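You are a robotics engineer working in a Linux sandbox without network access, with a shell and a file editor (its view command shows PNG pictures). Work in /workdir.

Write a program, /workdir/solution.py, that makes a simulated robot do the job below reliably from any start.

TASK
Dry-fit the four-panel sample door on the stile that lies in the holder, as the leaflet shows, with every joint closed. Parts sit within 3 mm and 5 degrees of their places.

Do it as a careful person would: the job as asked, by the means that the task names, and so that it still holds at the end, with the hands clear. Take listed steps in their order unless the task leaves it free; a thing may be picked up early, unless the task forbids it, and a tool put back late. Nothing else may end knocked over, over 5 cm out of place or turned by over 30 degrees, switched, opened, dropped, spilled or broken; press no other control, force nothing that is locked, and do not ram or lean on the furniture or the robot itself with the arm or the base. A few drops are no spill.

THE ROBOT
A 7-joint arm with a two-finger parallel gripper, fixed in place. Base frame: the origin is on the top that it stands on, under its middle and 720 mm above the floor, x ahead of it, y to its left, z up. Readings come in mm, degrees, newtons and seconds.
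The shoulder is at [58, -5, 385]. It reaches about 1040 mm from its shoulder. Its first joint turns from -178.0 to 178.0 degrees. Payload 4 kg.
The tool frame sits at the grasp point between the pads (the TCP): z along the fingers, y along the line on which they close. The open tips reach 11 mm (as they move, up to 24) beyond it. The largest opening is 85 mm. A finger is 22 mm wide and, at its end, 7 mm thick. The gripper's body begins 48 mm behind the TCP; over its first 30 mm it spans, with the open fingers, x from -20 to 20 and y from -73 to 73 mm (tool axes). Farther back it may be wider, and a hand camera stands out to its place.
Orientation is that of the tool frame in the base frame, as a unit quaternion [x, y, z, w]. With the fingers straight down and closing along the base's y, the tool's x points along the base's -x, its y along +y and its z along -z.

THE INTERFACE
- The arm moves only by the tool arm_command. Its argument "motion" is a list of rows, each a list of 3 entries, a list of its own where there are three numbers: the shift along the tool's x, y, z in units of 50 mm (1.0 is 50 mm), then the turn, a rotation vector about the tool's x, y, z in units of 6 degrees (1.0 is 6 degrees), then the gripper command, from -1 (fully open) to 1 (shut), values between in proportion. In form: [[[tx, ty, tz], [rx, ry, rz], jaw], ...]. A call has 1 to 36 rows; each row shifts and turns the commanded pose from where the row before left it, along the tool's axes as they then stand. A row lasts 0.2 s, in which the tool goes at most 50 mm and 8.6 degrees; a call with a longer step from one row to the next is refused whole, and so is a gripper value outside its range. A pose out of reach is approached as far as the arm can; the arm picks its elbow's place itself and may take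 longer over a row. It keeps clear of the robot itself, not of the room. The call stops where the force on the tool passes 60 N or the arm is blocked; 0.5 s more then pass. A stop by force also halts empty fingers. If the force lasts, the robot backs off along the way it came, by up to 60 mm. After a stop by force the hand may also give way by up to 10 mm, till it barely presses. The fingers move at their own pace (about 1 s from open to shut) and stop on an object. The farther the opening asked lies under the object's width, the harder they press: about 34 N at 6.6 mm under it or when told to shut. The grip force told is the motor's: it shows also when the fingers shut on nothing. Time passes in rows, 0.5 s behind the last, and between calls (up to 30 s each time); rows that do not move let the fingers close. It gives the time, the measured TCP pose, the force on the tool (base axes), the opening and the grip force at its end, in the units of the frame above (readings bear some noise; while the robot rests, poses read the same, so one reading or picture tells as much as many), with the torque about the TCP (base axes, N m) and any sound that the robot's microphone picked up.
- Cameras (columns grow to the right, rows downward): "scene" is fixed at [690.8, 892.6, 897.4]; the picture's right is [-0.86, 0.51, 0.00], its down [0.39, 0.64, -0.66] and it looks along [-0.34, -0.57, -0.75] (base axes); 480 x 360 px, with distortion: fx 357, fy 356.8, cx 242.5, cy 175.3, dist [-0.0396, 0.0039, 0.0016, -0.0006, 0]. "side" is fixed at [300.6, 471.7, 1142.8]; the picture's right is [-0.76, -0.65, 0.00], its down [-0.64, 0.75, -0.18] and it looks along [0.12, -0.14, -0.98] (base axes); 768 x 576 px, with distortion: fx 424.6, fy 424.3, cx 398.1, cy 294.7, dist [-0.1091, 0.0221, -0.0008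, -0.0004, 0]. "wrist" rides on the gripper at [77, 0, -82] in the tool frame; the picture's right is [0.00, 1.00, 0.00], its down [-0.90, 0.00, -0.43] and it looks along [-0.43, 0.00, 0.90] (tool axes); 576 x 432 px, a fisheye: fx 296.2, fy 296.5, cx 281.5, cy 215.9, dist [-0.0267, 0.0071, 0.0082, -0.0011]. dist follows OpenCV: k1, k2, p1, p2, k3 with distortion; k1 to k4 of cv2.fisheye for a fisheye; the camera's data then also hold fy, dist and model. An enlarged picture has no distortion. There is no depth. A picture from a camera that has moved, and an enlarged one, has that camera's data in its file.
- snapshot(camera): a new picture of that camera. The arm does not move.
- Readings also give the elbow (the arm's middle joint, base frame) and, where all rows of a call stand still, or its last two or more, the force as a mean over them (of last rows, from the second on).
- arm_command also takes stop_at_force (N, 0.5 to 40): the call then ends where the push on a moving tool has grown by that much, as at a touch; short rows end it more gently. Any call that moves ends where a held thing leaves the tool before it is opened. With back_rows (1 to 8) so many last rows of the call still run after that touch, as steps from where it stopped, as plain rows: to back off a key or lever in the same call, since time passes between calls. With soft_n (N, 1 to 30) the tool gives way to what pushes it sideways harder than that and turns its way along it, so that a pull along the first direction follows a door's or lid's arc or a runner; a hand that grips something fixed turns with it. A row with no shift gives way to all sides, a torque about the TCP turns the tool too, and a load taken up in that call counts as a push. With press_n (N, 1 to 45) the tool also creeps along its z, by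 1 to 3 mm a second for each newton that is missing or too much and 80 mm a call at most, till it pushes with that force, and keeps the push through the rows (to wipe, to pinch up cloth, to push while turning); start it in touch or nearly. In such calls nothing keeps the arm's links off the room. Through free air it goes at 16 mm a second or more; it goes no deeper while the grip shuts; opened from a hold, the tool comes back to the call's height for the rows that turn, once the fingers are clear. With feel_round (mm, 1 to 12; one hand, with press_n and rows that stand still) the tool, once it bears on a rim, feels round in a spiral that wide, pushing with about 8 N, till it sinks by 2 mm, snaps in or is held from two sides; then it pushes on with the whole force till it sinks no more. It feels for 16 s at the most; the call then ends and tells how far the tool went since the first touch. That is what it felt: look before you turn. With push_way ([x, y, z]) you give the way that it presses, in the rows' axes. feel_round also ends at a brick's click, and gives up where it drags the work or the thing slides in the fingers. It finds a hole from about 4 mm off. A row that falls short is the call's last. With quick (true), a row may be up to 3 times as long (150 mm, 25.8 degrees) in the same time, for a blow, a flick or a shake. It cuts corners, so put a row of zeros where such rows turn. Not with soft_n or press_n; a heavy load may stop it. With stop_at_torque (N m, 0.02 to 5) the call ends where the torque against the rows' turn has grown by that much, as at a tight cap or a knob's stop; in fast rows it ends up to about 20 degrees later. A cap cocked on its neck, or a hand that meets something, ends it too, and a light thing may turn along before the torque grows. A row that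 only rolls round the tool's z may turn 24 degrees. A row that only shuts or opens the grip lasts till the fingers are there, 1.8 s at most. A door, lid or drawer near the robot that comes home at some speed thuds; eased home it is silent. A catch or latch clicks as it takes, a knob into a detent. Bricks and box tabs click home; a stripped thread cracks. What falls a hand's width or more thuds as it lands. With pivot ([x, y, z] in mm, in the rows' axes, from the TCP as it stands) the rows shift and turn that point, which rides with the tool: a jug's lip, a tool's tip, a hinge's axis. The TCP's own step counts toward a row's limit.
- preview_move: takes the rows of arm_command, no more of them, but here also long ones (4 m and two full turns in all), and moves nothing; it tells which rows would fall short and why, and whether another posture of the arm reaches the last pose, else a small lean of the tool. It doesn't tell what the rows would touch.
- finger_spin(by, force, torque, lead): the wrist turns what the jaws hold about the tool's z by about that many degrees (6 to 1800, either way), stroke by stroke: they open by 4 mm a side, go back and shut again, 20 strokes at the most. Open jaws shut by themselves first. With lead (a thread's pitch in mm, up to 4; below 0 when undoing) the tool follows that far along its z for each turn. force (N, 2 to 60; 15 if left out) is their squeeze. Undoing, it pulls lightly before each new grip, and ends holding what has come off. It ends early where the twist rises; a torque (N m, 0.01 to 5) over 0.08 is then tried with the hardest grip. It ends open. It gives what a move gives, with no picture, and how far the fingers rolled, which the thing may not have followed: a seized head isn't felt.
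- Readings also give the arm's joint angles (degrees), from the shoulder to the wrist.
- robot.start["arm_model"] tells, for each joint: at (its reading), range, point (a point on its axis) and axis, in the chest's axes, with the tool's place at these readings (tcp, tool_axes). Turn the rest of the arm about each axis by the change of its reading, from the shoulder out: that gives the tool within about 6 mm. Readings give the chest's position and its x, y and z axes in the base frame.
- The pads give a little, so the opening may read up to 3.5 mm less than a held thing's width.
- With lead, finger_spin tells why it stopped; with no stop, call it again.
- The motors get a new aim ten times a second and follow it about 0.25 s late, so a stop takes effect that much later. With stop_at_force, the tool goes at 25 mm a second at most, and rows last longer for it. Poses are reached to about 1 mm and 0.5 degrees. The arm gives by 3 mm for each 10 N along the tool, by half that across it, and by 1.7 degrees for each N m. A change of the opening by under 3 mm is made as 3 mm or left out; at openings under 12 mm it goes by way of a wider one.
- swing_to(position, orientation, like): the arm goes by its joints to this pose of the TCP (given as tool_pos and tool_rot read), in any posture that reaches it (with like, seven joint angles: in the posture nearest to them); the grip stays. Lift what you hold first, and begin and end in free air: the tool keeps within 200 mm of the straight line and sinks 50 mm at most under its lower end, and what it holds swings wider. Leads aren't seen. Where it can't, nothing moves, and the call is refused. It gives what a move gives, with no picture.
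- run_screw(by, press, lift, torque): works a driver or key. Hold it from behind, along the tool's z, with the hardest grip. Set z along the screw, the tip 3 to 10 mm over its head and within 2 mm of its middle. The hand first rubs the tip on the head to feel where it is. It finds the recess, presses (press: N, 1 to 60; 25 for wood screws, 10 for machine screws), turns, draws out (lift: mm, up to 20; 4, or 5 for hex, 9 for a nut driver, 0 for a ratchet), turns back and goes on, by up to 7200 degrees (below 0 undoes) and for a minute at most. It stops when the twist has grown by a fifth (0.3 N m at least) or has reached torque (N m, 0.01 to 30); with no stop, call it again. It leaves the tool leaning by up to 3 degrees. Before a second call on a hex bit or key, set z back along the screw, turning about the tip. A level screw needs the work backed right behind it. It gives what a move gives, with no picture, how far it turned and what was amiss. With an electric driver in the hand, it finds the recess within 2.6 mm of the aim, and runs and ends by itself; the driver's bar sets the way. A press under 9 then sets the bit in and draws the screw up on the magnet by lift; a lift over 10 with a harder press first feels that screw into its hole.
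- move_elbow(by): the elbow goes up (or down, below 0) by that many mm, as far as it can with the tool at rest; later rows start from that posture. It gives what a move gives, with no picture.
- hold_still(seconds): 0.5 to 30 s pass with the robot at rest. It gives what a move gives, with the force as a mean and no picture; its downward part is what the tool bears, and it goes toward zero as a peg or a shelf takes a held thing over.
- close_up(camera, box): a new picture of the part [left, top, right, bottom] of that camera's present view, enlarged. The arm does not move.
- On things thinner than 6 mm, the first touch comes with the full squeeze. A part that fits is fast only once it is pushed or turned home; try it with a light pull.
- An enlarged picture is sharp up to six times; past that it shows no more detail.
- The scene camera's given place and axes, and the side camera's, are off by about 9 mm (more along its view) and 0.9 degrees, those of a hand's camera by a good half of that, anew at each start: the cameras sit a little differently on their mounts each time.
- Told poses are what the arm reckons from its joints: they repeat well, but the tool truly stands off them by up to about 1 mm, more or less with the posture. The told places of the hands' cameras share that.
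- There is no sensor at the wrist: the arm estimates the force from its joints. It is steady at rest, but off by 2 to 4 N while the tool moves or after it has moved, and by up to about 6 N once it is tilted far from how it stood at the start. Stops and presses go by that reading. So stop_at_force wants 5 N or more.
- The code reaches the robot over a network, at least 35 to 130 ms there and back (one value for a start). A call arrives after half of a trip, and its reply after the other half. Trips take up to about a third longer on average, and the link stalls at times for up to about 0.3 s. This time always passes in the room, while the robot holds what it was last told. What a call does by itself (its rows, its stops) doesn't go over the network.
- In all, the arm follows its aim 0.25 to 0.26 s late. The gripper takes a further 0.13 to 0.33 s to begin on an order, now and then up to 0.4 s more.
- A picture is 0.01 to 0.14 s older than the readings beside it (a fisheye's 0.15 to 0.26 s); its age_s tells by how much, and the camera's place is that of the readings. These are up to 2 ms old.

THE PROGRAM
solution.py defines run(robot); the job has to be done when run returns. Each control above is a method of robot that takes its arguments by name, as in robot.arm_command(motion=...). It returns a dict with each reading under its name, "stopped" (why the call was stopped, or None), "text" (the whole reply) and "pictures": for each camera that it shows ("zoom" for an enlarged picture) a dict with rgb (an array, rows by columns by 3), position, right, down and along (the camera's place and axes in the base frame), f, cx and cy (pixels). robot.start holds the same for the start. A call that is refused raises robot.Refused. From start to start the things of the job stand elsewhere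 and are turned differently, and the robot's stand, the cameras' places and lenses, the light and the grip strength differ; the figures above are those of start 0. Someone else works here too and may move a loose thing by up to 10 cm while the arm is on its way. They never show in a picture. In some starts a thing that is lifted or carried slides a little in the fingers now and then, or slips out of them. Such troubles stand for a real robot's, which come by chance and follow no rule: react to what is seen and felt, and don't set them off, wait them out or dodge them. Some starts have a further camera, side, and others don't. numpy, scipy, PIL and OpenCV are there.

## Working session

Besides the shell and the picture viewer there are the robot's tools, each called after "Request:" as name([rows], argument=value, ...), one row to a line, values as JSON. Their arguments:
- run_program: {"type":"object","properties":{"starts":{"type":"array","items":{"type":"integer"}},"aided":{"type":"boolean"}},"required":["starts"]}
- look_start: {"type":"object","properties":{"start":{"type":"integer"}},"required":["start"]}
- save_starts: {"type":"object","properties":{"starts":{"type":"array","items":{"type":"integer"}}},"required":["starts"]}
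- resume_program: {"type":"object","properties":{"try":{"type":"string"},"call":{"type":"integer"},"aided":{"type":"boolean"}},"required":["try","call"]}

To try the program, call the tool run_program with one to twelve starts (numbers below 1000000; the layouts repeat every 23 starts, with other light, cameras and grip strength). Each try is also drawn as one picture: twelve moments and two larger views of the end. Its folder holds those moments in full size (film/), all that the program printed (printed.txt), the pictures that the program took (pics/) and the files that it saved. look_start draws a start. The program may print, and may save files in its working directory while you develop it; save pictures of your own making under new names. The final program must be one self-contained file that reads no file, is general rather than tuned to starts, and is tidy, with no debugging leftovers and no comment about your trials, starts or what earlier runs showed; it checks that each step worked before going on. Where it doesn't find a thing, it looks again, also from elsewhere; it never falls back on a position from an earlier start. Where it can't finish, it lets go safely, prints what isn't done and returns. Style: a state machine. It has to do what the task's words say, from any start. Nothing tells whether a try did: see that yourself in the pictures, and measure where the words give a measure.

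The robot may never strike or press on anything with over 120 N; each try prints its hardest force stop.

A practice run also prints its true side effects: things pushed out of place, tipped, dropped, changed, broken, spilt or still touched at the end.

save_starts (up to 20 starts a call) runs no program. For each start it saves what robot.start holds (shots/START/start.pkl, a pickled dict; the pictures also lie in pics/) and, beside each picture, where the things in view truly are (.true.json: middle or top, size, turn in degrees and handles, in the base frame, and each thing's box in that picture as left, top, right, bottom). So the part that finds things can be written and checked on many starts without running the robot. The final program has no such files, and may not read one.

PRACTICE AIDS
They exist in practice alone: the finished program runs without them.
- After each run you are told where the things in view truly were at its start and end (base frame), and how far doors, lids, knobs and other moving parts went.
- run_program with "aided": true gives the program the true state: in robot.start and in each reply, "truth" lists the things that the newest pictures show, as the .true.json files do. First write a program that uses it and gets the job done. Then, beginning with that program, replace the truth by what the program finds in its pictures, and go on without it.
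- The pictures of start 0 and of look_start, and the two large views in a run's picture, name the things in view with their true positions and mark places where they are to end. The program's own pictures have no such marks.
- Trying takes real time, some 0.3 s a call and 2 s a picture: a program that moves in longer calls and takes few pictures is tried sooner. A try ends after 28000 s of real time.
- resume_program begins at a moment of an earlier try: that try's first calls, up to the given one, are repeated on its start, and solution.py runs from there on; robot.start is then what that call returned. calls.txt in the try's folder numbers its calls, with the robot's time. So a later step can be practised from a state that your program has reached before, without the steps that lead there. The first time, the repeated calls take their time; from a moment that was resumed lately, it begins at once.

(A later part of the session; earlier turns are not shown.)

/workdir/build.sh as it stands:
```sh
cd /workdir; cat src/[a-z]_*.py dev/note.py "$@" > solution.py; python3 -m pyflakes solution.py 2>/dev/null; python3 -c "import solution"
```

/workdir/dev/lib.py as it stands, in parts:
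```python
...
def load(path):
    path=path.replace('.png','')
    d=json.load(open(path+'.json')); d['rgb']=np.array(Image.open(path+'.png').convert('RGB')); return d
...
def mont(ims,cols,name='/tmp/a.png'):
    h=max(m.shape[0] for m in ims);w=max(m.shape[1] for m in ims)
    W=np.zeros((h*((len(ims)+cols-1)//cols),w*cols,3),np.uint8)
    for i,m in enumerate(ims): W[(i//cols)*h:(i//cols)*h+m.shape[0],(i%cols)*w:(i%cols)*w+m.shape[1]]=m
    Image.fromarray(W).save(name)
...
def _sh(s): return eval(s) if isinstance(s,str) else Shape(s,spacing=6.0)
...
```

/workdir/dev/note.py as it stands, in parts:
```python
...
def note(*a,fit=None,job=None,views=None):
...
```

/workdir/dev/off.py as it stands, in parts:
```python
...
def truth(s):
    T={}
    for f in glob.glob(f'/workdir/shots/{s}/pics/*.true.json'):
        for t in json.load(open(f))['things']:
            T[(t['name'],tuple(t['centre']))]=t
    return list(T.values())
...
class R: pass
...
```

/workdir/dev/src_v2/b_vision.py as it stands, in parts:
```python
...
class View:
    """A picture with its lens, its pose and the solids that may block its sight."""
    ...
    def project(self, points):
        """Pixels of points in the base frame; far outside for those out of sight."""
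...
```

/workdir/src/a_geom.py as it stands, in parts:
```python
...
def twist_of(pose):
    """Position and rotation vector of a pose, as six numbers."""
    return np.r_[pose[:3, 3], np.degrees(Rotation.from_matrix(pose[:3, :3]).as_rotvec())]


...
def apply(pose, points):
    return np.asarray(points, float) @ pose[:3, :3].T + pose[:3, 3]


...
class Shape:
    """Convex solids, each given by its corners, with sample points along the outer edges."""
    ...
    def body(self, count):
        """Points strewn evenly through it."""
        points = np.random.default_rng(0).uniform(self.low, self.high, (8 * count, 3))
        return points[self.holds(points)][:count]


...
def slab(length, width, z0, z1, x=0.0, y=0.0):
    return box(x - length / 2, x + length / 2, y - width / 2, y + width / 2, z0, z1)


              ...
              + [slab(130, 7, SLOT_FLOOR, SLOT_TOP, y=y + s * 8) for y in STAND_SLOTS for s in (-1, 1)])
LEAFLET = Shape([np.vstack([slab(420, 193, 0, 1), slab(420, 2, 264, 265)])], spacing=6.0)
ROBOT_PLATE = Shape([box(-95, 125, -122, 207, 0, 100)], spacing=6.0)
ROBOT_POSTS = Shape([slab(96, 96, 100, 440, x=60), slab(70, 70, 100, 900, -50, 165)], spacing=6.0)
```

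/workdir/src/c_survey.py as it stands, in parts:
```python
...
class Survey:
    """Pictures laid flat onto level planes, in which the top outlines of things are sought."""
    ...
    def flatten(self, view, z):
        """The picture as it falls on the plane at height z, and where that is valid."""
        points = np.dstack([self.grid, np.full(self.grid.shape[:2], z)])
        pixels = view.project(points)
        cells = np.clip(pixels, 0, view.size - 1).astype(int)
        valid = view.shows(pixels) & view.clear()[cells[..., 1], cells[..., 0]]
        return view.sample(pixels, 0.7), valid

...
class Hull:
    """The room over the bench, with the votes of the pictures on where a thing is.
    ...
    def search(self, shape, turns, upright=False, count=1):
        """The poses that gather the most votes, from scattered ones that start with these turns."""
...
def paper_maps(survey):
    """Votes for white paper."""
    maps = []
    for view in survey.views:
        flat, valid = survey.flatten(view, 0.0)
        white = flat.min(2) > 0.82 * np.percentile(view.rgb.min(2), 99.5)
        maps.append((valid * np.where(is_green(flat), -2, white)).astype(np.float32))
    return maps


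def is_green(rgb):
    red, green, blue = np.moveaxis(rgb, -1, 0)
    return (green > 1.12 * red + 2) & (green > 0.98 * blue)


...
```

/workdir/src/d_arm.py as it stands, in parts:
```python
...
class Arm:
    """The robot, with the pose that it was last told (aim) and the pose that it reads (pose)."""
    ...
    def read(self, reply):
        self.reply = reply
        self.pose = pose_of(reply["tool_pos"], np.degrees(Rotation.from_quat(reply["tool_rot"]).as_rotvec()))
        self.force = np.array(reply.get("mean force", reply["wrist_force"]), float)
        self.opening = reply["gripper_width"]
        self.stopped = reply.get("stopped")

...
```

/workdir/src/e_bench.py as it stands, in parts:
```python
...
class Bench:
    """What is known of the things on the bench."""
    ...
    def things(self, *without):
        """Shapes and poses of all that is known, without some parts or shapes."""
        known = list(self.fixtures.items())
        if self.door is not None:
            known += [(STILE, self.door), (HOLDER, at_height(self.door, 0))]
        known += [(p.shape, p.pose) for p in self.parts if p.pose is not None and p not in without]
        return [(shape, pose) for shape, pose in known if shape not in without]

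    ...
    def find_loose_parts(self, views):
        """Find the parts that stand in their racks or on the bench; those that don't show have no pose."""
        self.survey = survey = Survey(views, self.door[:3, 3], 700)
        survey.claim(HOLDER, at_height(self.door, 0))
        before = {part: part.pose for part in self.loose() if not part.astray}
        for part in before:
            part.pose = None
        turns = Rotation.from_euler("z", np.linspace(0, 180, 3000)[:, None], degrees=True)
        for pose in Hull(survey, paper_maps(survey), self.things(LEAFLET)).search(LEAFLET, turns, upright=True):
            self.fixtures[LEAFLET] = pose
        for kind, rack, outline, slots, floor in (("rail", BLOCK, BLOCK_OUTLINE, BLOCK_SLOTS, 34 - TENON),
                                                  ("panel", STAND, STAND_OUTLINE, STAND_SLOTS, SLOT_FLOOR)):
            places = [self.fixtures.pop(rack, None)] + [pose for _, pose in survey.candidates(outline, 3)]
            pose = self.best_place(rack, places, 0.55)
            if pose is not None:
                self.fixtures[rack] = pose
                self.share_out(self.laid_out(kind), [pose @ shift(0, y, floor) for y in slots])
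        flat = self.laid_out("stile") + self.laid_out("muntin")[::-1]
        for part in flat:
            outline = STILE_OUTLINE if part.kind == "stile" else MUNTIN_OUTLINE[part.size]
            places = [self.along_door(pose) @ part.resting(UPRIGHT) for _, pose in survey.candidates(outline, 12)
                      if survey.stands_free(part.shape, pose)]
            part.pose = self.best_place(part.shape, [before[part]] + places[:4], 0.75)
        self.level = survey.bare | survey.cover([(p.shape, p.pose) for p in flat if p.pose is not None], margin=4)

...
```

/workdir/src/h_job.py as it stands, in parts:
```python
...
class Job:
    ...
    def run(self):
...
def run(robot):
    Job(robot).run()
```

```bash
cd /workdir; cat src/h_job.py
```

```text
# ----------------------------------------------------------------------------
# The job
# ----------------------------------------------------------------------------

State = enum.Enum("State", "FIND_DOOR CALIBRATE SURVEY HUNT CHOOSE APPROACH GRASP CARRY ALIGN ENTER LOWER "
                           "RELEASE INSPECT PRESS PARK SET_DOWN RECOVER GIVE_UP CLEAR END")


class Job:
    """The state machine: each state is the method of that name and returns the next state."""

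    HAND_HEIGHT = 245.0     # of the empty hand over the bench while it travels
    CARRY_HEIGHT = 65.0     # least height of a carried part
    HOVER = 22.0            # of a part over its first opening
    OPEN_JOINT = 1.8        # a joint that gapes by more is pressed home
    ACROSS = (0, 0, 0.9, -0.9, 0, 1.7, -1.7)        # offsets to try, one after another,
    ALONG = (0, 1.6, -1.6, 3.2, -3.2, 0, 4.8, -4.8)   # where a part does not go in
    LOOKOUTS = ((0, -40), (-90, 110), (80, -130), (40, 40))
    MOST_TRIES = 30

    def __init__(self, robot):
        self.robot = robot
        self.arm = Arm(robot)
        self.bench = Bench()
        self.part = self.plan = self.steering = None
        self.tries = collections.Counter()

    def run(self):
        state = State.FIND_DOOR
        while state is not State.END:
            if self.count(state) > self.MOST_TRIES and state not in (State.GIVE_UP, State.CLEAR):
                state = State.GIVE_UP
            note("==", state.name, self.part.name if self.part else "", self.arm.reply["t"], self.arm.reply["joint angles"])
            try:
                state = getattr(self, state.name.lower())()
            except (Trouble, self.robot.Refused) as trouble:
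                print(f"{state.name}: {trouble}")
                state = {State.GIVE_UP: State.CLEAR, State.CLEAR: State.END}.get(state, State.RECOVER)
        left = ", ".join(part.name for part in self.bench.loose())
        print(f"Not done, still to fit: {left}." if left else "The door is fitted, with every joint closed.")

    def count(self, event):
        """How often this has now happened with the present part."""
        self.tries[event, self.part] += 1
        return self.tries[event, self.part]

    def carrying(self):
        return self.part is not None and self.part.held is not None

    # -- getting about and looking

    def hand_points(self):
        return hand_shape(round(self.arm.opening)).points

    def travel(self, goal, step=30.0):
        """Go up, over everything on the way and down to the goal; a carried part stays as low as it can."""
        arm, body = self.arm, self.hand_points()
        if self.carrying():
            relief, floor = Relief(self.bench.things(self.part)), self.CARRY_HEIGHT
            body = np.vstack([body, apply(self.part.held, self.part.shape.points)])
            way = [arm.aim] + arm.way_to(at_height(goal, arm.aim[2, 3]), 0.8 * step, 5.5)
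        else:
            relief, floor = Relief(self.bench.things()), self.HAND_HEIGHT
            way = [arm.aim] + arm.way_to(goal, 0.9 * step, 7.5)
        heights = np.array([tool[2, 3] + relief.lift(apply(tool, body), floor) for tool in way])
        heights = np.maximum(heights, np.r_[heights[1:], 0])
        heights = np.maximum.accumulate(heights) if self.carrying() else np.maximum(heights, np.r_[0, heights[:-1]])
        arm.move(*map(at_height, way, heights), goal, step=step, turn=8)

    def look_from(self, *tools):
        """Go to the first of these poses that is well within reach, and stay over the things there."""
        relief = Relief(self.bench.things())
        tools = [raised(tool, relief.lift(apply(tool, self.hand_points()))) for tool in tools]
        tool = max(tools, key=lambda tool: min(self.arm.room(tool), 10))
        if self.arm.room(tool) < 0:
            return False
        self.travel(tool, step=45)
        return True

    def overlook(self, points):
        """Pictures of the bench round some points, from high up."""
        arm, views = self.arm, []
        for point in points:
            yaw = arm.bearing(point)
            middle = np.r_[point[:2], 0] + 40 * spin(z=yaw)[:3, 0]
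            if self.look_from(*(arm.looking_at(middle, yaw, lean, 500, 25 - lean) for lean in (12, 20, 28, 2))):
                views.append(arm.snapshot())
        return views

    def look_round(self, point, radius):
        """Enlarged pictures of a place from all the sides that the arm can get to."""
        arm, views = self.arm, []
        for turn, leans in ((-90, (-3, 8, 18)), (0, (-3, 8, 18)), (0, (35, 25)), (90, (-3, 8, 18))):
            yaw = arm.bearing(point) + turn
            if self.look_from(*(arm.looking_at(point, yaw, lean, 370, 8 + max(lean - 20, 0)) for lean in leans)):
                views.append(arm.close_up(point + radius * np.vstack([np.eye(3), -np.eye(3)])))
        return views

    def measure(self, views, shape, guess, spread, *without, pivot=(0, 0, 0)):
        """Fit a shape among the other things."""
        fit = Fit(views, shape, guess, spread, self.bench.near(apply(guess, pivot), *without), pivot)
        note("   fit", between(guess, fit.pose).round(2), "sup", fit.support.round(2), "seen", fit.seen.round(),
             "score", round(fit.score, 2), fit=fit)
        return fit

    # -- finding things

    def find_door(self):
        """Look for the holder in the fixed picture, or else all round with the hand camera."""
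        if self.count("door") == 1:
            views = [View(self.robot.snapshot(camera="scene")["pictures"]["scene"])]
        else:
            views = self.overlook([apply(spin(z=yaw), (420, 0, 0)) for yaw in (-60, -20, 20, 60)])
        for _, holder in Survey(views).candidates(HOLDER_OUTLINE, 3):
            views = self.overlook([apply(holder, (x, 0, 0)) for x in (-120, 120)])
            if self.bench.find_door(views, holder[:3, 3]):
                return State.CALIBRATE
        return State.FIND_DOOR if self.tries["door", None] < 3 else State.GIVE_UP

    def calibrate(self):
        """Find how the hand camera sits, and the door's exact place, from six views of its ends."""
        arm, bench = self.arm, self.bench
        sightings = []
        for x, turn, lean, distance in ((180, -80, 10, 230), (180, 0, 25, 420), (180, 80, 10, 330),
                                        (-170, 80, 10, 330), (-170, 0, -15, 420), (-170, -80, 10, 330)):
            point = apply(bench.door, (x, 0, 20))
            yaw = arm.bearing(point) + turn
            if self.look_from(*(arm.looking_at(point, yaw, lean + extra, distance) for extra in (0, -12, 12, -24))):
                view = arm.close_up(apply(bench.door, slab(120, 30, 0, 20, x)))
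                fit = self.measure([view], STILE, bench.door, (5, 5, 5, 0.8, 0.8, 0.8), STILE, pivot=(x, 0, 20))
                sightings += [(view, fit)] * (fit.score > 0.6)
        if len(sightings) >= 4:
            mount, door, worst = calibrate(sightings, bench.door)
            note("mount", twist_of(mount).round(2), "door", twist_of(door).round(2), worst)
            if worst < 10:
                arm.mount, bench.door, bench.calibrated = mount, door, True
                return State.SURVEY
        return State.FIND_DOOR

    def survey(self):
        """Find the loose parts; each time that one stays missing, look from elsewhere."""
        x, y = self.LOOKOUTS[self.tries["missing", self.part] % len(self.LOOKOUTS)]
        views = self.overlook([apply(self.bench.door, (x + along, y, 0)) for along in (-380, -170, 0, 170, 380)])
        note("survey", job=self, views=views)
        self.bench.find_loose_parts(views)
        note([(p.name, None if p.pose is None else twist_of(p.pose).round(1).tolist()) for p in self.bench.loose()])
        return State.HUNT if any(part.pose is None for part in self.bench.loose()) else State.CHOOSE

    def hunt(self):
        """Find the parts that have fallen, wherever and however they lie."""
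        bench = self.bench
        missing = [part for part in bench.loose() if part.pose is None]
        for part in sorted(missing, key=lambda part: -part.shape.high.prod()):
            for guess in bench.guess_fallen(part, bench.survey, 1):
                views = self.look_round(guess[:3, 3], part.shape.high.max() + 45)
                note("hunt", part.name, twist_of(guess).round(), job=self, views=views)
                guesses = bench.guess_fallen(part, Survey(views + bench.survey.views, guess[:3, 3], 450), 3)
                fit = bench.fit_fallen(part, views, guesses) if views and guesses else None
                if fit and fit.score > 0.65:
                    note("found", twist_of(fit.pose).round(1), fit.score, fit.support.round(2), fit=fit)
                    part.pose, part.astray = bench.along_door(fit.pose) if part.kind == "stile" else fit.pose, True
        return State.CHOOSE

    def choose(self):
        """Take up the next part in the leaflet's order: within a step, first what lies astray."""
        loose = self.bench.loose()
        if not loose:
            return State.CLEAR
        due = [part for part in loose if part.step == loose[0].step]
        if any(part.pose is None for part in due):
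            return State.SURVEY if self.count("missing") < 2 * len(self.LOOKOUTS) else State.GIVE_UP
        self.part = max(due, key=lambda part: (part.astray, part.seat[0, 3] * (part.kind == "rail")))
        return State.APPROACH

    def not_there(self):
        """The part is not where it was thought to be."""
        self.part.pose = None
        self.part.astray |= self.count("not there") > 2
        return State.SURVEY

    # -- picking up

    def approach(self):
        """Plan a grip, and look at the part from over it."""
        part, arm = self.part, self.arm
        self.plan = plan = Planner(arm, self.bench, part).plan()
        if plan is None:
            print(f"No grip on the {part.name} is within reach.")
            return self.not_there() if self.count("no grip") < 3 else State.GIVE_UP
        part.pose = plan.source
        note("plan", round(plan.cost, 1), twist_of(plan.grip.pose).round(), plan.grip.axis, "aside", plan.aside, "short", plan.short,
             plan.place.kind, twist_of(plan.place.target).round(), "tilts", tilt_of(part.pose @ plan.grip.pose), tilt_of(plan.place.target @ plan.grip.pose))
        arm.set_jaw(opening_for(plan.grip, plan.aside))
        tool = part.pose @ plan.grip.pose
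        above = raised(tool, {"rail": 75, "stile": 335}.get(part.kind, 150))
        if part.kind != "rail" and tilt_of(tool) < 31:
            above = shift(*(0.7 * (part.pose[:3, 3] - apply(above, HAND_CAMERA))[:2])) @ above
        if not self.look_from(above, raised(tool, 150), raised(tool, 70)):
            raise Trouble("the part is out of reach")
        view = arm.close_up(apply(part.pose, part.shape.points), 14)
        fit = self.measure([view], part.shape, part.pose, self.spread_of_rest((3, 3, 1.5, 0.7, 0.3, 1.5)), part)
        if fit.score < 0.6 or fit.support[:3][fit.seen[:3] > 6].min(initial=1) < 0.4:
            return self.not_there()
        part.pose = fit.pose
        if part.kind == "rail" and len(part.twins) == 2 and not part.astray and groove_evidence(fit) < 0:
            part.pose = fit.pose @ spin(z=180)
            return State.APPROACH
        return State.GRASP

    def spread_of_rest(self, upright):
        """How far off the part's pose may be; given for a part that stands upright."""
        if self.part.astray:
            return np.repeat(0.6 * np.reshape(upright, (2, 3)).max(1), 3)
        return upright

    def grasp(self):
        """Look once more from near by, take the part and lift it."""
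        part, arm, plan = self.part, self.arm, self.plan
        offset = plan.grip.pose @ shift(y=plan.aside)
        near = withdrawn(part.pose @ offset, 60)
        arm.move(at_height(near, max(arm.aim[2, 3], near[2, 3])), near)
        view = arm.close_up(apply(part.pose, part.shape.points))
        fit = self.measure([view], part.shape, part.pose, self.spread_of_rest((1, 1, 0.7, 0.3, 0.2, 0.5)), part)
        if fit.score < 0.6:
            return self.not_there()
        part.pose = fit.pose
        tool = part.pose @ offset
        arm.follow([withdrawn(tool, 50), tool], step=10, stop_at_force=Steering.TOUCH)
        if norm(between(tool, arm.pose)[:3]) > 5:
            raise Trouble("the hand met something on its way down")
        arm.follow([raised(arm.aim, 1.5)] * bool(arm.stopped), rest=0) 
        arm.grip(0)
        note("opening", arm.opening, "force", arm.force, "off", between(tool, arm.pose).round(2))
        if not plan.grip.holds(arm.opening):
            raise Trouble("the grip missed")
        part.held = shift(y=plan.aside) @ inverse(arm.pose) @ part.pose
        if not self.look_in_hand(1.0 if part.astray else 0.3):
            part.held = None
            raise Trouble("the part is not in the fingers as it should be")
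        arm.move(raised(arm.aim, 35), step=5, stop_at_force=20)
        return State.CARRY

    def look_in_hand(self, slide=1.0):
        """Find how the part sits in the fingers, where it may have slid or swung; False if it doesn't show."""
        part, arm, grip = self.part, self.arm, self.plan.grip
        view = arm.close_up(apply(arm.pose @ part.held, part.shape.points), 18)
        tool = view.told @ inverse(arm.camera)
        closing, plumb = np.eye(3)[grip.axis], np.abs((tool @ part.held)[2, :3])
        spread = np.r_[np.maximum(2 - 0.8 * closing, 4 * plumb), 2.5 * closing + (1 - closing) * (0.7 - 0.3 * plumb)]
        spread = np.minimum(spread, np.maximum(slide * spread, (1.2, 1.2, 1.2, 0.6, 0.6, 0.6)))
        pivot = apply(inverse(part.held), (0, 0, 5))
        for swing, sag in ((0, 0), (0, 10), (7, 4), (-7, 4), (15, 4), (-15, 4), (0, 20), (25, 4), (-25, 4)):
            guess = raised(tool @ shift(z=5) @ spin(y=swing) @ shift(z=-5) @ part.held, -sag)
            fit = self.measure([view], part.shape, guess, spread, part, pivot=pivot)
            if fit.score > 0.72:
                part.pose, part.held = fit.pose, inverse(tool) @ fit.pose
                note("   in hand", twist_of(grip.pose @ part.held).round(2))
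                return True
        return False

    # -- carrying and fitting

    def gates(self):
        """The heights over its place at which the part has to find an opening."""
        return {"seat": self.part.gates, "slot": [SLOT_TOP - SLOT_FLOOR], "spot": [0.0]}[self.plan.place.kind]

    def hover(self):
        """The tool pose that holds the part a little above the first opening."""
        return raised(self.plan.place.target, self.gates()[0] + self.HOVER) @ inverse(self.part.held)

    def carry(self):
        self.travel(self.hover())
        return State.ALIGN

    def sight_stand(self):
        stand = self.bench.fixtures[STAND]
        view = self.arm.close_up(apply(self.plan.place.site, slab(150, 130, -12, 8)))
        return self.measure([view], STAND, stand, (2, 2, 0.7, 0.1, 0.1, 0.7), STAND,
                            pivot=apply(inverse(stand), self.plan.place.site[:3, 3]))

    def sight_mortise(self):
        door, x = self.bench.door, self.part.seat[0, 3]
        view = self.arm.close_up(apply(door, slab(RAIL_WIDTH[self.part.size] + 50, THICK, 10, 30, x)))
        return self.measure([view], STILE, door, (1.5, 1.5, 0.5, 0.1, 0.05, 0.1), STILE, pivot=(x, 0, 20))

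    def sight_rails(self):
        """Fit the tops of the rails: the one ahead of the hand, or for the top stile all three."""
        part, arm, bench = self.part, self.arm, self.bench
        views, hover = [], self.hover()
        camera = hover @ arm.camera @ arm.mount
        rails = sorted(bench.rails(), key=lambda rail: norm(rail.pose[:2, 3] - camera[:2, 3]))
        if part.kind != "stile":
            rails = [max((rail for rail in rails if abs(rail.seat[0, 3] - part.seat[0, 3]) < 120),
                         key=lambda rail: (rail.pose[:3, 3] - hover[:3, 3]) @ hover[:3, 0])]
        for rail in rails:
            if part.kind == "stile":
                top = apply(rail.pose, (0, 0, 80))
                rays = [camera[:3, :3] @ (side * 0.4, -0.12, 1) for side in (-1, 1)]
                tools = [shift(*(top - camera[:3, 3] - ray * (top[2] - camera[2, 3]) / ray[2])) @ hover
                         for ray in rays]
                arm.move(max(tools, key=lambda tool: min(arm.room(tool), 10)), rest=2)
            views.append(arm.close_up(apply(rail.pose, slab(RAIL_WIDTH[rail.size], THICK, 50, 94))))
            views[-1].blockers.append((part.shape, arm.pose @ part.held, 0.6))
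        if part.kind == "stile":
            arm.move(hover)
        x = np.mean([rail.seat[0, 3] for rail in rails])
        spread = (1.5, 1.5, 0.7, 0.1, 0.05, 0.3 if part.kind == "stile" else 0.03)
        return self.measure(views, RAIL_TOPS, bench.door, spread, part, *bench.rails(), pivot=(x, 0, 170))

    def align(self):
        """See the part and its place with the hand turned as it now is, and square the part up over it."""
        part, place = self.part, self.plan.place
        if not self.look_in_hand():
            return State.SET_DOWN
        if place.kind != "spot":
            fit = (self.sight_stand() if place.kind == "slot" else
                   self.sight_mortise() if part.kind == "rail" else self.sight_rails())
            if fit.score > 0.5:
                place = dataclasses.replace(place, site=fit.pose @ inverse(fit.guess) @ place.site)
            elif self.count("unseen") > 3:
                return State.SET_DOWN
        aside = (self.ALONG[self.tries["along", part] % len(self.ALONG)],
                 self.ACROSS[self.tries["across", part] % len(self.ACROSS)])
        self.steering = Steering(self.arm, part, self.plan.grip, place, aside)
        if place.kind == "seat" and not part.tenoned:
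            self.steering.tilt = np.degrees(Steering.CORNER_LEAD / (BAY_WIDTH[part.size] + 6))
        self.steering.square_up(self.gates()[0] + 12)
        return State.LOWER if place.kind == "spot" else State.ENTER

    def enter(self):
        """Ease the part through its openings; where it bears on something, lift it and start anew."""
        part, steering, gates = self.part, self.steering, self.gates()
        if self.plan.place.kind == "slot":
            entered = steering.enter_square(gates)
        else:
            entered = steering.enter_square(gates) if part.tenoned else steering.enter_corner_first(gates)
            entered = entered and self.runs_in(gates[-1] - 7)
        if entered:
            return State.LOWER
        height = steering.height()
        note("BLOCKED at", steering.misfit().round(2), self.arm.force, steering.free)
        self.count("along" if part.tenoned and height < gates[0] - 5 else "across")
        self.arm.follow([raised(self.arm.aim, gates[0] + self.HOVER - height)], step=4)
        return State.ALIGN if self.count("blocked") % 8 else State.PARK

    def runs_in(self, height):
        """Whether the part goes on to this height freely, and without swinging in the fingers."""
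        part, steering = self.part, self.steering
        steering.tilt = 0.0
        steering.sink(0, height, stop_at_force=Steering.TOUCH)
        if self.arm.stopped or self.arm.force[2] - steering.free > Steering.BEARING + 2:
            return False
        before = part.held
        if part.kind != "rail":
            self.look_in_hand()
        return np.radians(abs(between(before, part.held)[4])) * part.shape.high[0] < 2.0

    def lower(self):
        self.steering.aside *= self.part.tenoned
        self.steering.lower(self.plan.short, 12 if self.plan.place.kind == "seat" else 7)
        return State.RELEASE

    def let_go(self):
        arm = self.arm
        arm.follow([at_height(arm.aim, arm.pose[2, 3])], rest=0)
        arm.grip(min(self.plan.grip.width + 16, Arm.FULL_OPENING))
        self.part.pose, self.part.held = arm.pose @ self.part.held, None
        self.part.astray = True
        arm.move(withdrawn(arm.aim, 60), step=10)

    def release(self):
        self.let_go()
        return State.INSPECT if self.plan.place.kind == "seat" else State.CHOOSE

    # -- checking

    def find_in_door(self):
        """The part's fit at or over its seat, with the seat as the same picture has it."""
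        part, arm, bench = self.part, self.arm, self.bench
        seat = bench.door @ part.seat
        for sides in ((-90, 90), (90, -90), (-55, -125)):
            if not self.look_from(*(arm.looking_at(seat[:3, 3], yaw_of(seat) + side, lean, 330, 10)
                                    for side in sides for lean in (-30, -20, -8))):
                continue
            below = apply(bench.door, slab(2 * part.shape.high[0], THICK, 10, 20, part.seat[0, 3]))
            view = arm.close_up(np.vstack([apply(seat, part.shape.points), below]), 14)
            part.pose = seat
            door = self.measure([view], STILE, bench.door, (0.5, 1, 1, 0.05, 0.05, 0.05), STILE).pose
            best = None
            for rise in np.arange(0, part.gates[0] + 6, 12):
                fit = self.measure([view], part.shape, raised(door @ part.seat, rise), (1, 0.5, 4, 0.4, 1, 0.3), part)
                best = fit if best is None or fit.score > best.score else best
                if best.score > 0.8:
                    break
            if best.score > 0.7:
                return best.pose, door @ part.seat
        return None, seat

    def inspect(self):
        """See that the part is home; else press it there, take it anew or go looking for it."""
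        part = self.part
        part.pose, seat = self.find_in_door()
        if part.pose is None:
            return State.SURVEY
        ends = apply(inverse(seat) @ part.pose, [(side * part.shape.high[0], 0, 0) for side in (-1, 1)])
        gap, presses = ends[:, 2].max(), self.tries[State.PRESS, part]
        note("gap", ends[:, 2].round(2))
        if gap < self.OPEN_JOINT + min(0.4 * presses, 1.0):
            part.fitted, part.pose = True, self.bench.door @ part.seat
            return State.CHOOSE
        if gap < part.gates[-1] - 2 and self.count("open joint") % 4:
            return State.PRESS
        return State.APPROACH

    def press(self):
        """Push the part home with the shut fingers, toward the end that stands higher."""
        part, arm = self.part, self.arm
        half, _, top = part.shape.high
        point = apply(part.pose, (np.clip(part.pose[2, 0] * half, -0.6, 0.6) * half * (part.kind != "rail"), 0, top))
        gap = point[2] - (self.bench.door @ part.seat)[2, 3] - top
        planner = Planner(arm, self.bench, part)
        tools = [shift(*point) @ hand_down(yaw_of(self.bench.door) + side, lean) @ shift(z=-finger_reach(0))
                 for lean in (0, 12, 24, -12) for side in (0, 180, 90, -90)]
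        tool = next((tool for tool in tools if planner.within_reach(tool)
                     and clearance(hand_shape(0), raised(tool, -gap), planner.things) > 3), None)
        if tool is None:
            return State.APPROACH
        arm.set_jaw(0)
        self.travel(raised(tool, 15))
        arm.follow([raised(tool, -gap - 12)], step=5, stop_at_force=25)
        arm.move(raised(arm.aim, 40), step=10)
        return State.INSPECT

    # -- when something goes wrong

    def park(self):
        """Put a part that will not go in down somewhere, so as to take it anew."""
        part, grip = self.part, self.plan.grip
        plan = Planner(self.arm, self.bench, part).parking(Grip(0, inverse(part.held), grip.axis, grip.width))
        self.plan = plan or self.plan
        return State.CARRY

    def set_down(self):
        """Lower the part, turned as it is, onto the barest spot within reach, and let go."""
        part, arm = self.part, self.arm
        corners = apply(arm.aim @ part.held, part.shape.corners())
        reach = (corners.max(0) - corners.min(0)) / 2
        for _, site in sorted(self.bench.free_spots((*[norm(reach[:2]) / 2] * 2, 0)), key=lambda spot: spot[0]):
            tool = shift(*(site[:3, 3] - corners.mean(0) + (0, 0, reach[2]))) @ arm.aim
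            if arm.room(tool, raised(tool, 250)) > 2 and clearance(hand_shape(85), tool, self.bench.things(part)) > 5:
                self.travel(raised(tool, 45))
                break
        arm.follow([at_height(arm.aim, 0)], step=5, stop_at_force=8)
        self.let_go()
        part.pose = None
        return State.SURVEY

    def recover(self):
        """Back off; carry on if the part is still in the fingers, else see where things now are."""
        part, arm = self.part, self.arm
        arm.wait(1.5)
        if self.carrying() and self.plan.grip.holds(arm.opening):
            arm.follow([raised(arm.aim, 25)], step=5, stop_at_force=25)
            return State.CARRY if self.count("hitch") % 4 else State.SET_DOWN
        over_seat = self.carrying() and norm((self.bench.door @ part.seat - arm.pose @ part.held)[:2, 3]) < 25
        if self.carrying():
            part.pose, part.held, part.astray = None, None, True
        if self.plan is not None:
            arm.grip(opening_for(self.plan.grip, self.plan.aside))
        arm.follow([withdrawn(arm.aim, 40)], step=10)
        arm.follow([raised(arm.aim, Relief(self.bench.things()).lift(apply(arm.aim, self.hand_points()), 300))])
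        arm.unwind()
        if not self.bench.calibrated:
            return State.FIND_DOOR
        return State.INSPECT if over_seat else State.SURVEY

    def give_up(self):
        if self.carrying():
            self.set_down()
        return State.CLEAR

    def clear(self):
        """Take the hand well clear of the door."""
        arm = self.arm
        arm.move(raised(arm.aim, Relief(self.bench.things()).lift(apply(arm.aim, self.hand_points()), 300)))
        return State.END


def run(robot):
    Job(robot).run()
```

```bash
cd /workdir; cat dev/lib.py dev/off.py dev/t16.py dev/t17.py dev/show.py dev/sum.sh dev/x_survey.py; nproc; free -g
```

```text
import sys,json,glob,os,time,pickle
import numpy as np, cv2
from PIL import Image
np.set_printoptions(precision=2,suppress=True,linewidth=170)
for f in sorted(glob.glob('/workdir/src/[a-z]_*.py')): exec(compile(open(f).read(),f,'exec'),globals())
def load(path):
    path=path.replace('.png','')
    d=json.load(open(path+'.json')); d['rgb']=np.array(Image.open(path+'.png').convert('RGB')); return d
def draw(view,items,name=None,scale=1):
    im=cv2.resize(view.rgb.astype(np.uint8),None,fx=scale,fy=scale,interpolation=cv2.INTER_CUBIC)
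    for k,(shape,pose) in enumerate(items):
        p=Probe(view,shape,pose,[o for j,o in enumerate(items) if j!=k],4)
        if not len(p.index): continue
        off,w=p.match(np.zeros(6),1.0)
        for uv,ww in zip(p.pixels,w):
            cv2.circle(im,tuple(np.rint((uv+.5)*scale-.5).astype(int)),1,(0,0,255) if ww>0.2 else (255,0,0),-1)
    if name: Image.fromarray(im).save(name)
    return im
def mont(ims,cols,name='/tmp/a.png'):
    h=max(m.shape[0] for m in ims);w=max(m.shape[1] for m in ims)
    W=np.zeros((h*((len(ims)+cols-1)//cols),w*cols,3),np.uint8)
    for i,m in enumerate(ims): W[(i//cols)*h:(i//cols)*h+m.shape[0],(i%cols)*w:(i%cols)*w+m.shape[1]]=m
    Image.fromarray(W).save(name)
def lines(view,shape,pose,others=()):
    p=Probe(view,shape,pose,others,9); off,w=p.match(np.zeros(6),4.0)
    for l in np.unique(shape.lines[p.index]):
        m=(shape.lines[p.index]==l)&(w>0.25)
        if m.sum()<2: continue
        P=shape.points[p.index][m]; t=shape.tangents[p.index][m][0]; s=p.slopes[m,:3].mean(0)
        print('  pt',P.mean(0),'t',t.argmax(),'n',m.sum(),'px %.2f'%np.median(off[m]),'slope',s,'mm',np.where(np.abs(s)>0.4*np.abs(s).max(),np.median(off[m])/np.where(np.abs(s)>1e-6,s,1),np.nan),'w %.2f'%w[m].mean())
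def note(*a): print(*a)
def _sh(s): return eval(s) if isinstance(s,str) else Shape(s,spacing=6.0)
def loadfit(run,n):
    d=pickle.load(open(glob.glob('/workdir/runs/%s*/fit%03d.pkl'%(run,n))[0],'rb'))
    vs=[]
    for x in d['views']:
        v=View.__new__(View); v.__dict__.update(x); v.rgb=cv2.imdecode(x['jpg'],1).astype(np.float32); v.blurred={}; v.unblocked=None
        v.blockers=[(_sh(s),p,m) for s,p,m in x['blockers']]; vs.append(v)
    d['views']=vs; d['shape']=_sh(d['shape']); d['others']=[(_sh(s),p) for s,p in d['others']]
    B=d['basis']; d['spread']=np.diag(B).copy()
    K=np.degrees(B[:3,3:])/np.maximum(d['spread'][3:],1e-9); d['pivot']=np.array([K[2,1],K[0,2],K[1,0]])
    return d
def refit(d,**k):
    a=dict(views=d['views'],shape=d['shape'],guess=d['guess'],spread=d['spread'],others=d['others'],pivot=d['pivot']); a.update(k); return Fit(**a)
def drawfit(d,pose=None):
    ims=[]
    for view in d['views']:
        im=view.rgb.astype(np.uint8).copy()
        p=Probe(view,d['shape'],d['pose'] if pose is None else pose,d['others'],4)
        if len(p.index):
            off,w=p.match(np.zeros(6),1.0)
            for uv,ww in zip(p.pixels,w): cv2.circle(im,tuple(np.rint(uv).astype(int)),1,(0,0,255) if ww>0.2 else (255,0,0),-1)
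        ims.append(im)
    return ims
exec(open('/workdir/dev/lib.py').read())
def truth(s):
    T={}
    for f in glob.glob(f'/workdir/shots/{s}/pics/*.true.json'):
        for t in json.load(open(f))['things']:
            T[(t['name'],tuple(t['centre']))]=t
    return list(T.values())
def views(s,run='009'):
    st=pickle.load(open(f'/workdir/shots/{s}/start.pkl','rb'))
    tool=pose_of(st['tool_pos'],np.degrees(Rotation.from_quat(st['tool_rot']).as_rotvec()))
    cam=inverse(tool)@View(st['pictures']['wrist']).told
    V=[]
    for f in sorted(glob.glob(f'/workdir/runs/{run}_start{s}/pics/*_wrist.png'))[1:]:
        v=View(load(f)); v.blockers=[(hand_shape(85,False),v.told@inverse(cam),1.0)]; V.append(v)
    return V
def note(*a,**k): pass
class R: pass
def offline(s):
    r=R(); r.start=pickle.load(open(f'/workdir/shots/{s}/start.pkl','rb')); arm=Arm(r)
    V=views(s); T=truth(s); b=Bench()
    d=[t for t in T if t['name']=='door stile' and t['tilt']==0][0]
    b.door=shift(*d['centre'])@spin(z=d['yaw'])
    t0=time.time(); b.find_loose_parts(V); 
    return arm,b,T,time.time()-t0
import re
def run_views(run):
    txt=open(f'/workdir/runs/{run}/printed.txt').read()
    m=re.search(r'mount \[(.*?)\] door \[(.*?)\]',txt); M=from_twist(np.array(m[1].split(),float)); D=from_twist(np.array(m[2].split(),float))
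    s=int(run.split('start')[1])
    st=pickle.load(open(f'/workdir/shots/{s}/start.pkl','rb'))
    tool=pose_of(st['tool_pos'],np.degrees(Rotation.from_quat(st['tool_rot']).as_rotvec()))
    cam=inverse(tool)@View(st['pictures']['wrist']).told
    V=[]
    ns=[int(l.split()[0]) for l in open(f'/workdir/runs/{run}/calls.txt') if 'snapshot' in l][2:7]
    for n in ns:
        v=View(load(f'/workdir/runs/{run}/pics/{n:03d}_wrist'),M); v.blockers=[(hand_shape(85,False),v.told@inverse(cam),1.0)]; V.append(v)
    return V,D
exec(open('/workdir/dev/off.py').read())
if __name__=='__main__':
  for s in map(int,sys.argv[1:]):
    arm,b,T,dt=offline(s)
    print(s,'survey %.1f s'%dt,'leaflet',twist_of(b.fixtures[LEAFLET]).round(),[(t['centre'],t['yaw']) for t in T if t['name']=='leaflet'])
    for part in sorted(b.parts,key=lambda p:(p.step,-p.seat[0,3] if p.kind=='rail' else 0)):
        if part.pose is None: print('   ',part.name,'missing'); part.fitted=True; part.pose=b.door@part.seat; continue
        t0=time.time(); P=Planner(arm,b,part); plan=P.route(part.pose,0)
        if plan is None: print('   ',part.name,'NO PLAN')
        else: print('   %-22s cost %5.1f grip %4.1f tilt %2.0f at %s aside %d short %2d  rooms %3.0f %3.0f  %.1f s'%(part.name,plan.cost,plan.grip.cost,tilt_of(plan.grip.pose),plan.grip.pose[:3,3].round(),plan.aside,plan.short,arm.room(plan.source@plan.grip.pose),arm.room(plan.place.target@plan.grip.pose),time.time()-t0))
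        part.fitted=True; part.pose=b.door@part.seat
exec(open('/workdir/dev/off.py').read())
if __name__=='__main__':
  ims=[]
  for run in ('016_start1','017_start2','017_start4'):
    V,D=run_views(run); S=Survey(V,D[:3,3],700)
    for v,m in zip(V,paper_maps(S)):
        f,valid=S.flatten(v,0); f=f.astype(np.uint8); f[m>0]=(255,0,0); f[~valid]//=3; ims.append(cv2.resize(f,None,fx=.75,fy=.75))
  mont(ims,5)
exec(open('/workdir/dev/lib.py').read())
ims=[]
for n in sys.argv[3:]:
    for im in drawfit(loadfit(sys.argv[1],int(n))):
        cv2.putText(im,n,(5,20),0,0.7,(255,255,0),2); ims.append(im)
mont(ims,int(sys.argv[2]))
for d in /workdir/runs/$1*; do echo "#### $d"; grep -n "BLOCKED\|trouble\|too many\|Trace\|Error\|groove\|mount\|RECOVER\|GIVE\|PRESS\|slid\|== SURVEY" $d/printed.txt | cut -c1-170; tail -1 $d/printed.txt | cut -c1-150; done

def _choose(self): return State.CLEAR
Job.choose=_choose
Job.hunt=_choose
2
               total        used        free      shared  buff/cache   available
Mem:               3           0           3           0           0           3
Swap:              0           0           0
```

```bash
cd /workdir; python3 - <<'E'
s=open('dev/note.py').read()
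s=s.replace("    print(*a)\n","    with open('log.txt','a') as f: print(*a,file=f)\n") if s.endswith("\n") else s.replace("    print(*a)","    with open('log.txt','a') as f: print(*a,file=f)\n")
open('dev/note.py','w').write(s)
s=open('dev/off.py').read()
i=s.index('import re')
s=s[:i]+'''
def _views(L):
    vs=[]
    for x in L:
        v=View.__new__(View); v.__dict__.update(x); v.rgb=cv2.imdecode(x['jpg'],1).astype(np.float32); v.blurred={}; v.unblocked=None
        v.blockers=[(_sh(s),p,m) for s,p,m in x['blockers']]; vs.append(v)
    return vs
def loadjob(run,n=None):
    f=sorted(glob.glob('/workdir/runs/%s/job%s.pkl'%(run,'*' if n is None else '%03d'%n)))[0]
    d=pickle.load(open(f,'rb')); s=int(run.split('start')[1])%23
    r=R(); r.start=pickle.load(open(f'/workdir/shots/{s if s<12 else 0}/start.pkl','rb')); arm=Arm(r); arm.mount=d['mount']
    b=Bench(); b.door=d['door']; b.fixtures={_sh(k):v for k,v in d['fixtures'].items()}
    for p,(pose,a,f) in zip(b.parts,d['parts']): p.pose,p.astray,p.fitted=pose,a,f
    return arm,b,_views(d['views'])
'''
open('dev/off.py','w').write(s)
E
tail -3 dev/note.py
cat > dev/t17.py <<'E'
exec(open('/workdir/dev/off.py').read())
if __name__=='__main__':
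  ims=[]
  for s in sys.argv[1:]:
    arm,b,V=loadjob('018_start'+s); S=Survey(V,b.door[:3,3],700)
    for v,m in zip(V,paper_maps(S)):
        f,valid=S.flatten(v,0); f=f.astype(np.uint8); f[m>0]=(255,0,0); f[~valid]//=3; ims.append(cv2.resize(f,None,fx=.7,fy=.7))
  mont(ims,5)
E
python3 dev/t17.py 0 2 3
```

```text
            pickle.dump(dict(views=[_view(v) for v in fit.views],shape=_shape(fit.shape),guess=fit.guess,pose=fit.pose,basis=fit.basis,
                         others=[(_shape(s),p) for s,p in fit.others]),f)
    with open('log.txt','a') as f: print(*a,file=f)
```

View /tmp/a.png

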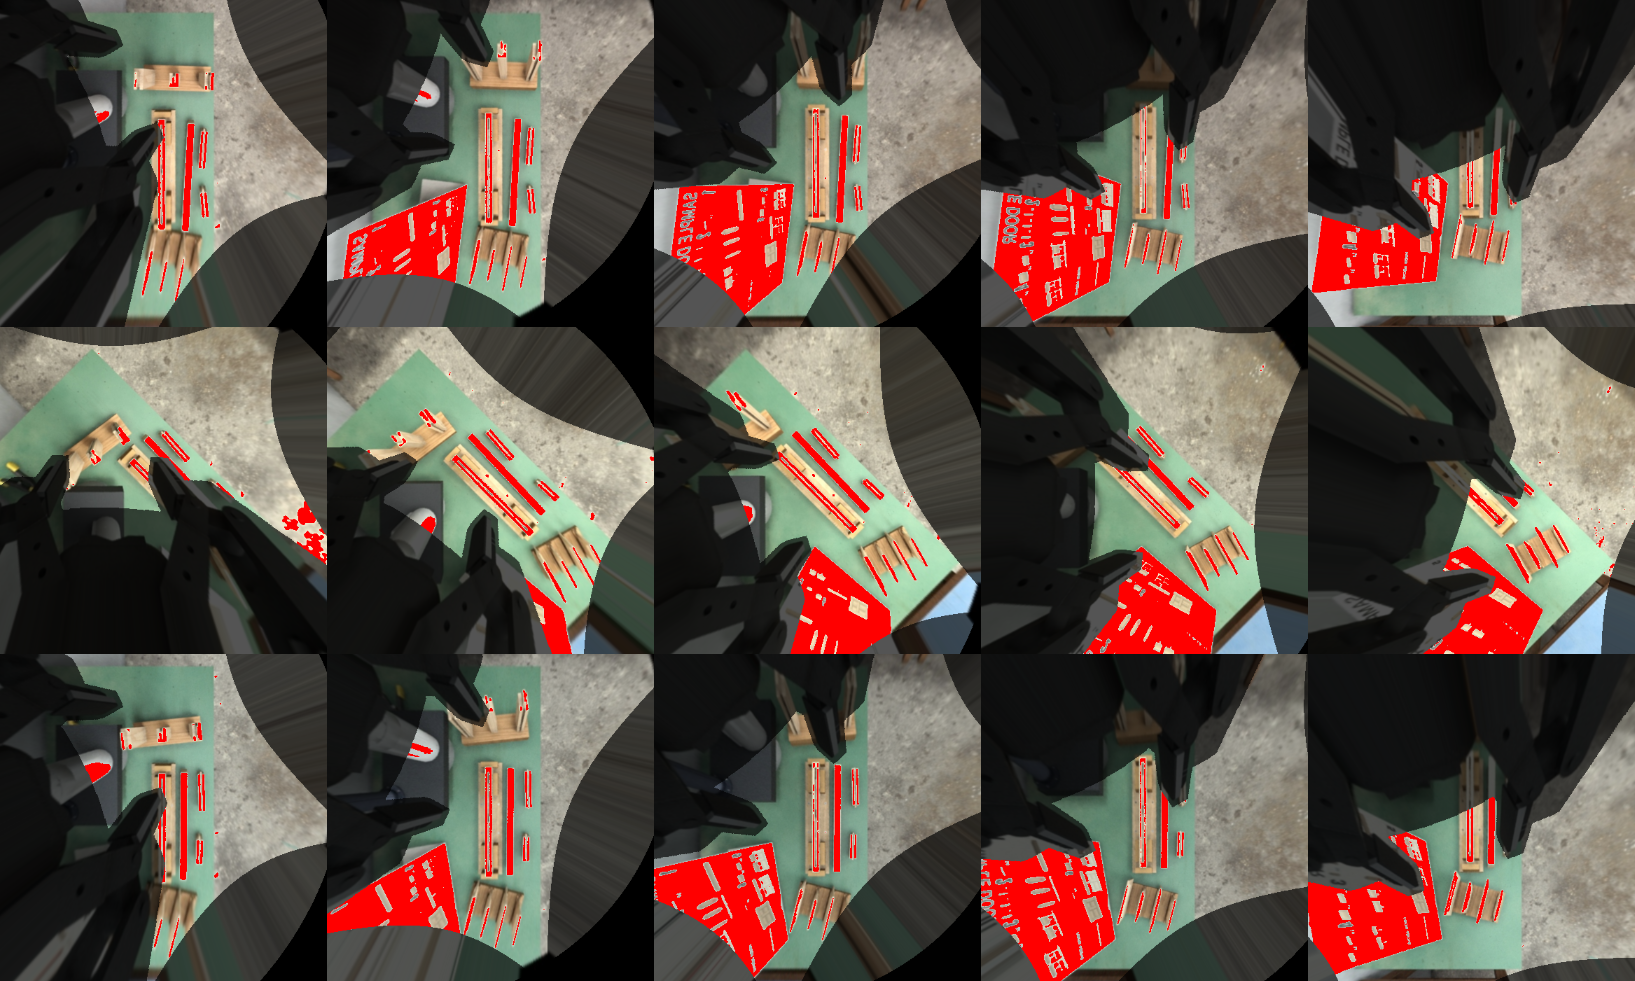

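View /workdir/start0/pics/000_scene.png

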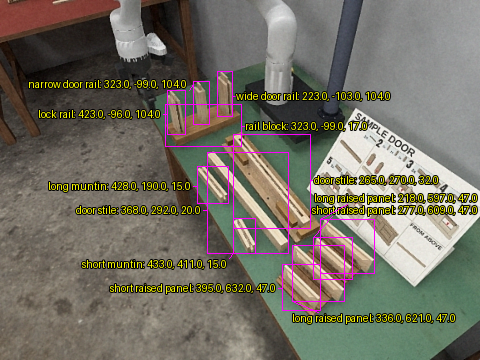

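```bash
cd /workdir; python3 - <<'E'
s=open('src/a_geom.py').read()
s=s.replace('''LEAFLET = Shape([np.vstack([slab(420, 193, 0, 1), slab(420, 2, 264, 265)])], spacing=6.0)
''','''LEAFLET = Shape([np.vstack([slab(420, 193, 0, 1), slab(420, 2, 264, 265, y=39)])], spacing=6.0)
LEAFLET_FACE = Shape([np.vstack([slab(420, 22, 0, 1, y=-96), slab(420, 22, 264, 265, y=39)])], spacing=6.0)
''')
s=s.replace("(8 * count, 3))","(20 * count, 3))")
open('src/a_geom.py','w').write(s)
s=open('src/c_survey.py').read()
s=s.replace('''        maps.append((valid * np.where(is_green(flat), -2, white)).astype(np.float32))
''','''        white = cv2.morphologyEx(white.astype(np.uint8), cv2.MORPH_OPEN, np.ones((3, 3)))
        white = cv2.morphologyEx(white, cv2.MORPH_CLOSE, np.ones((15, 15))) & ~is_green(flat)
        maps.append(np.where(valid, 2.5 * white - 1.5, 0).astype(np.float32))
''')
open('src/c_survey.py','w').write(s)
s=open('src/e_bench.py').read()
s=s.replace('''np.linspace(0, 180, 3000)[:, None], degrees=True)
        for pose in Hull(survey, paper_maps(survey), self.things(LEAFLET)).search(LEAFLET, turns, upright=True):''','''np.linspace(0, 360, 6000)[:, None], degrees=True)
        for pose in Hull(survey, paper_maps(survey)).search(LEAFLET_FACE, turns, upright=True):''')
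open('src/e_bench.py','w').write(s)
E
cat > dev/t18.py <<'E'
exec(open('/workdir/dev/off.py').read())
if __name__=='__main__':
  ims=[]
  for s in range(12):
    arm,b,V=loadjob('018_start%d'%s); S=Survey(V,b.door[:3,3],700)
    t0=time.time()
    turns = Rotation.from_euler("z", np.linspace(0, 360, 6000)[:, None], degrees=True)
    p=Hull(S, paper_maps(S)).search(LEAFLET_FACE, turns, upright=True)[0]
    print(s,twist_of(p).round(),[(t['centre'],t['yaw']) for t in truth(s) if t['name']=='leaflet'],round(time.time()-t0,1))
    v=V[3]; im=v.rgb.astype(np.uint8).copy()
    for uv in v.project(apply(p,LEAFLET.points)): cv2.circle(im,tuple(np.rint(uv).astype(int)),1,(255,0,0),-1)
    ims.append(cv2.resize(im,None,fx=.7,fy=.7))
  mont(ims,4)
E
python3 dev/t18.py
```

```text
0 [-40. 513.   0.   0.   0. 167.] [] 1.3
1 [-98. 493.   0.   0.   0. 163.] [([-27.0, 541.0, 133.0], 93.0)] 1.2
2 [ 472.  311.    0.   -0.   -0. -123.] [] 1.0
3 [-85. 510.   0.   0.   0. 170.] [] 1.0
4 [-99. 512.   0.   0.   0. 176.] [([-18.0, 617.0, 133.0], 80.0)] 1.1
5 [ 405.  272.    0.   -0.   -0. -104.] [] 1.1
6 [-106.  519.    0.    0.    0.  160.] [] 1.1
7 [295. 429.   0.   0.   0. 148.] [] 1.1
8 [-59. 512.   0.   0.   0. 156.] [([17.0, 509.0, 133.0], 89.0)] 1.0
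9 [-63. 473.   0.   0.   0. 162.] [] 1.2
10 [-139.  505.    0.    0.    0.  166.] [] 1.0
11 [-80. 512.   0.   0.   0. 172.] [([0.0, 608.0, 133.0], 91.0)] 1.2
```

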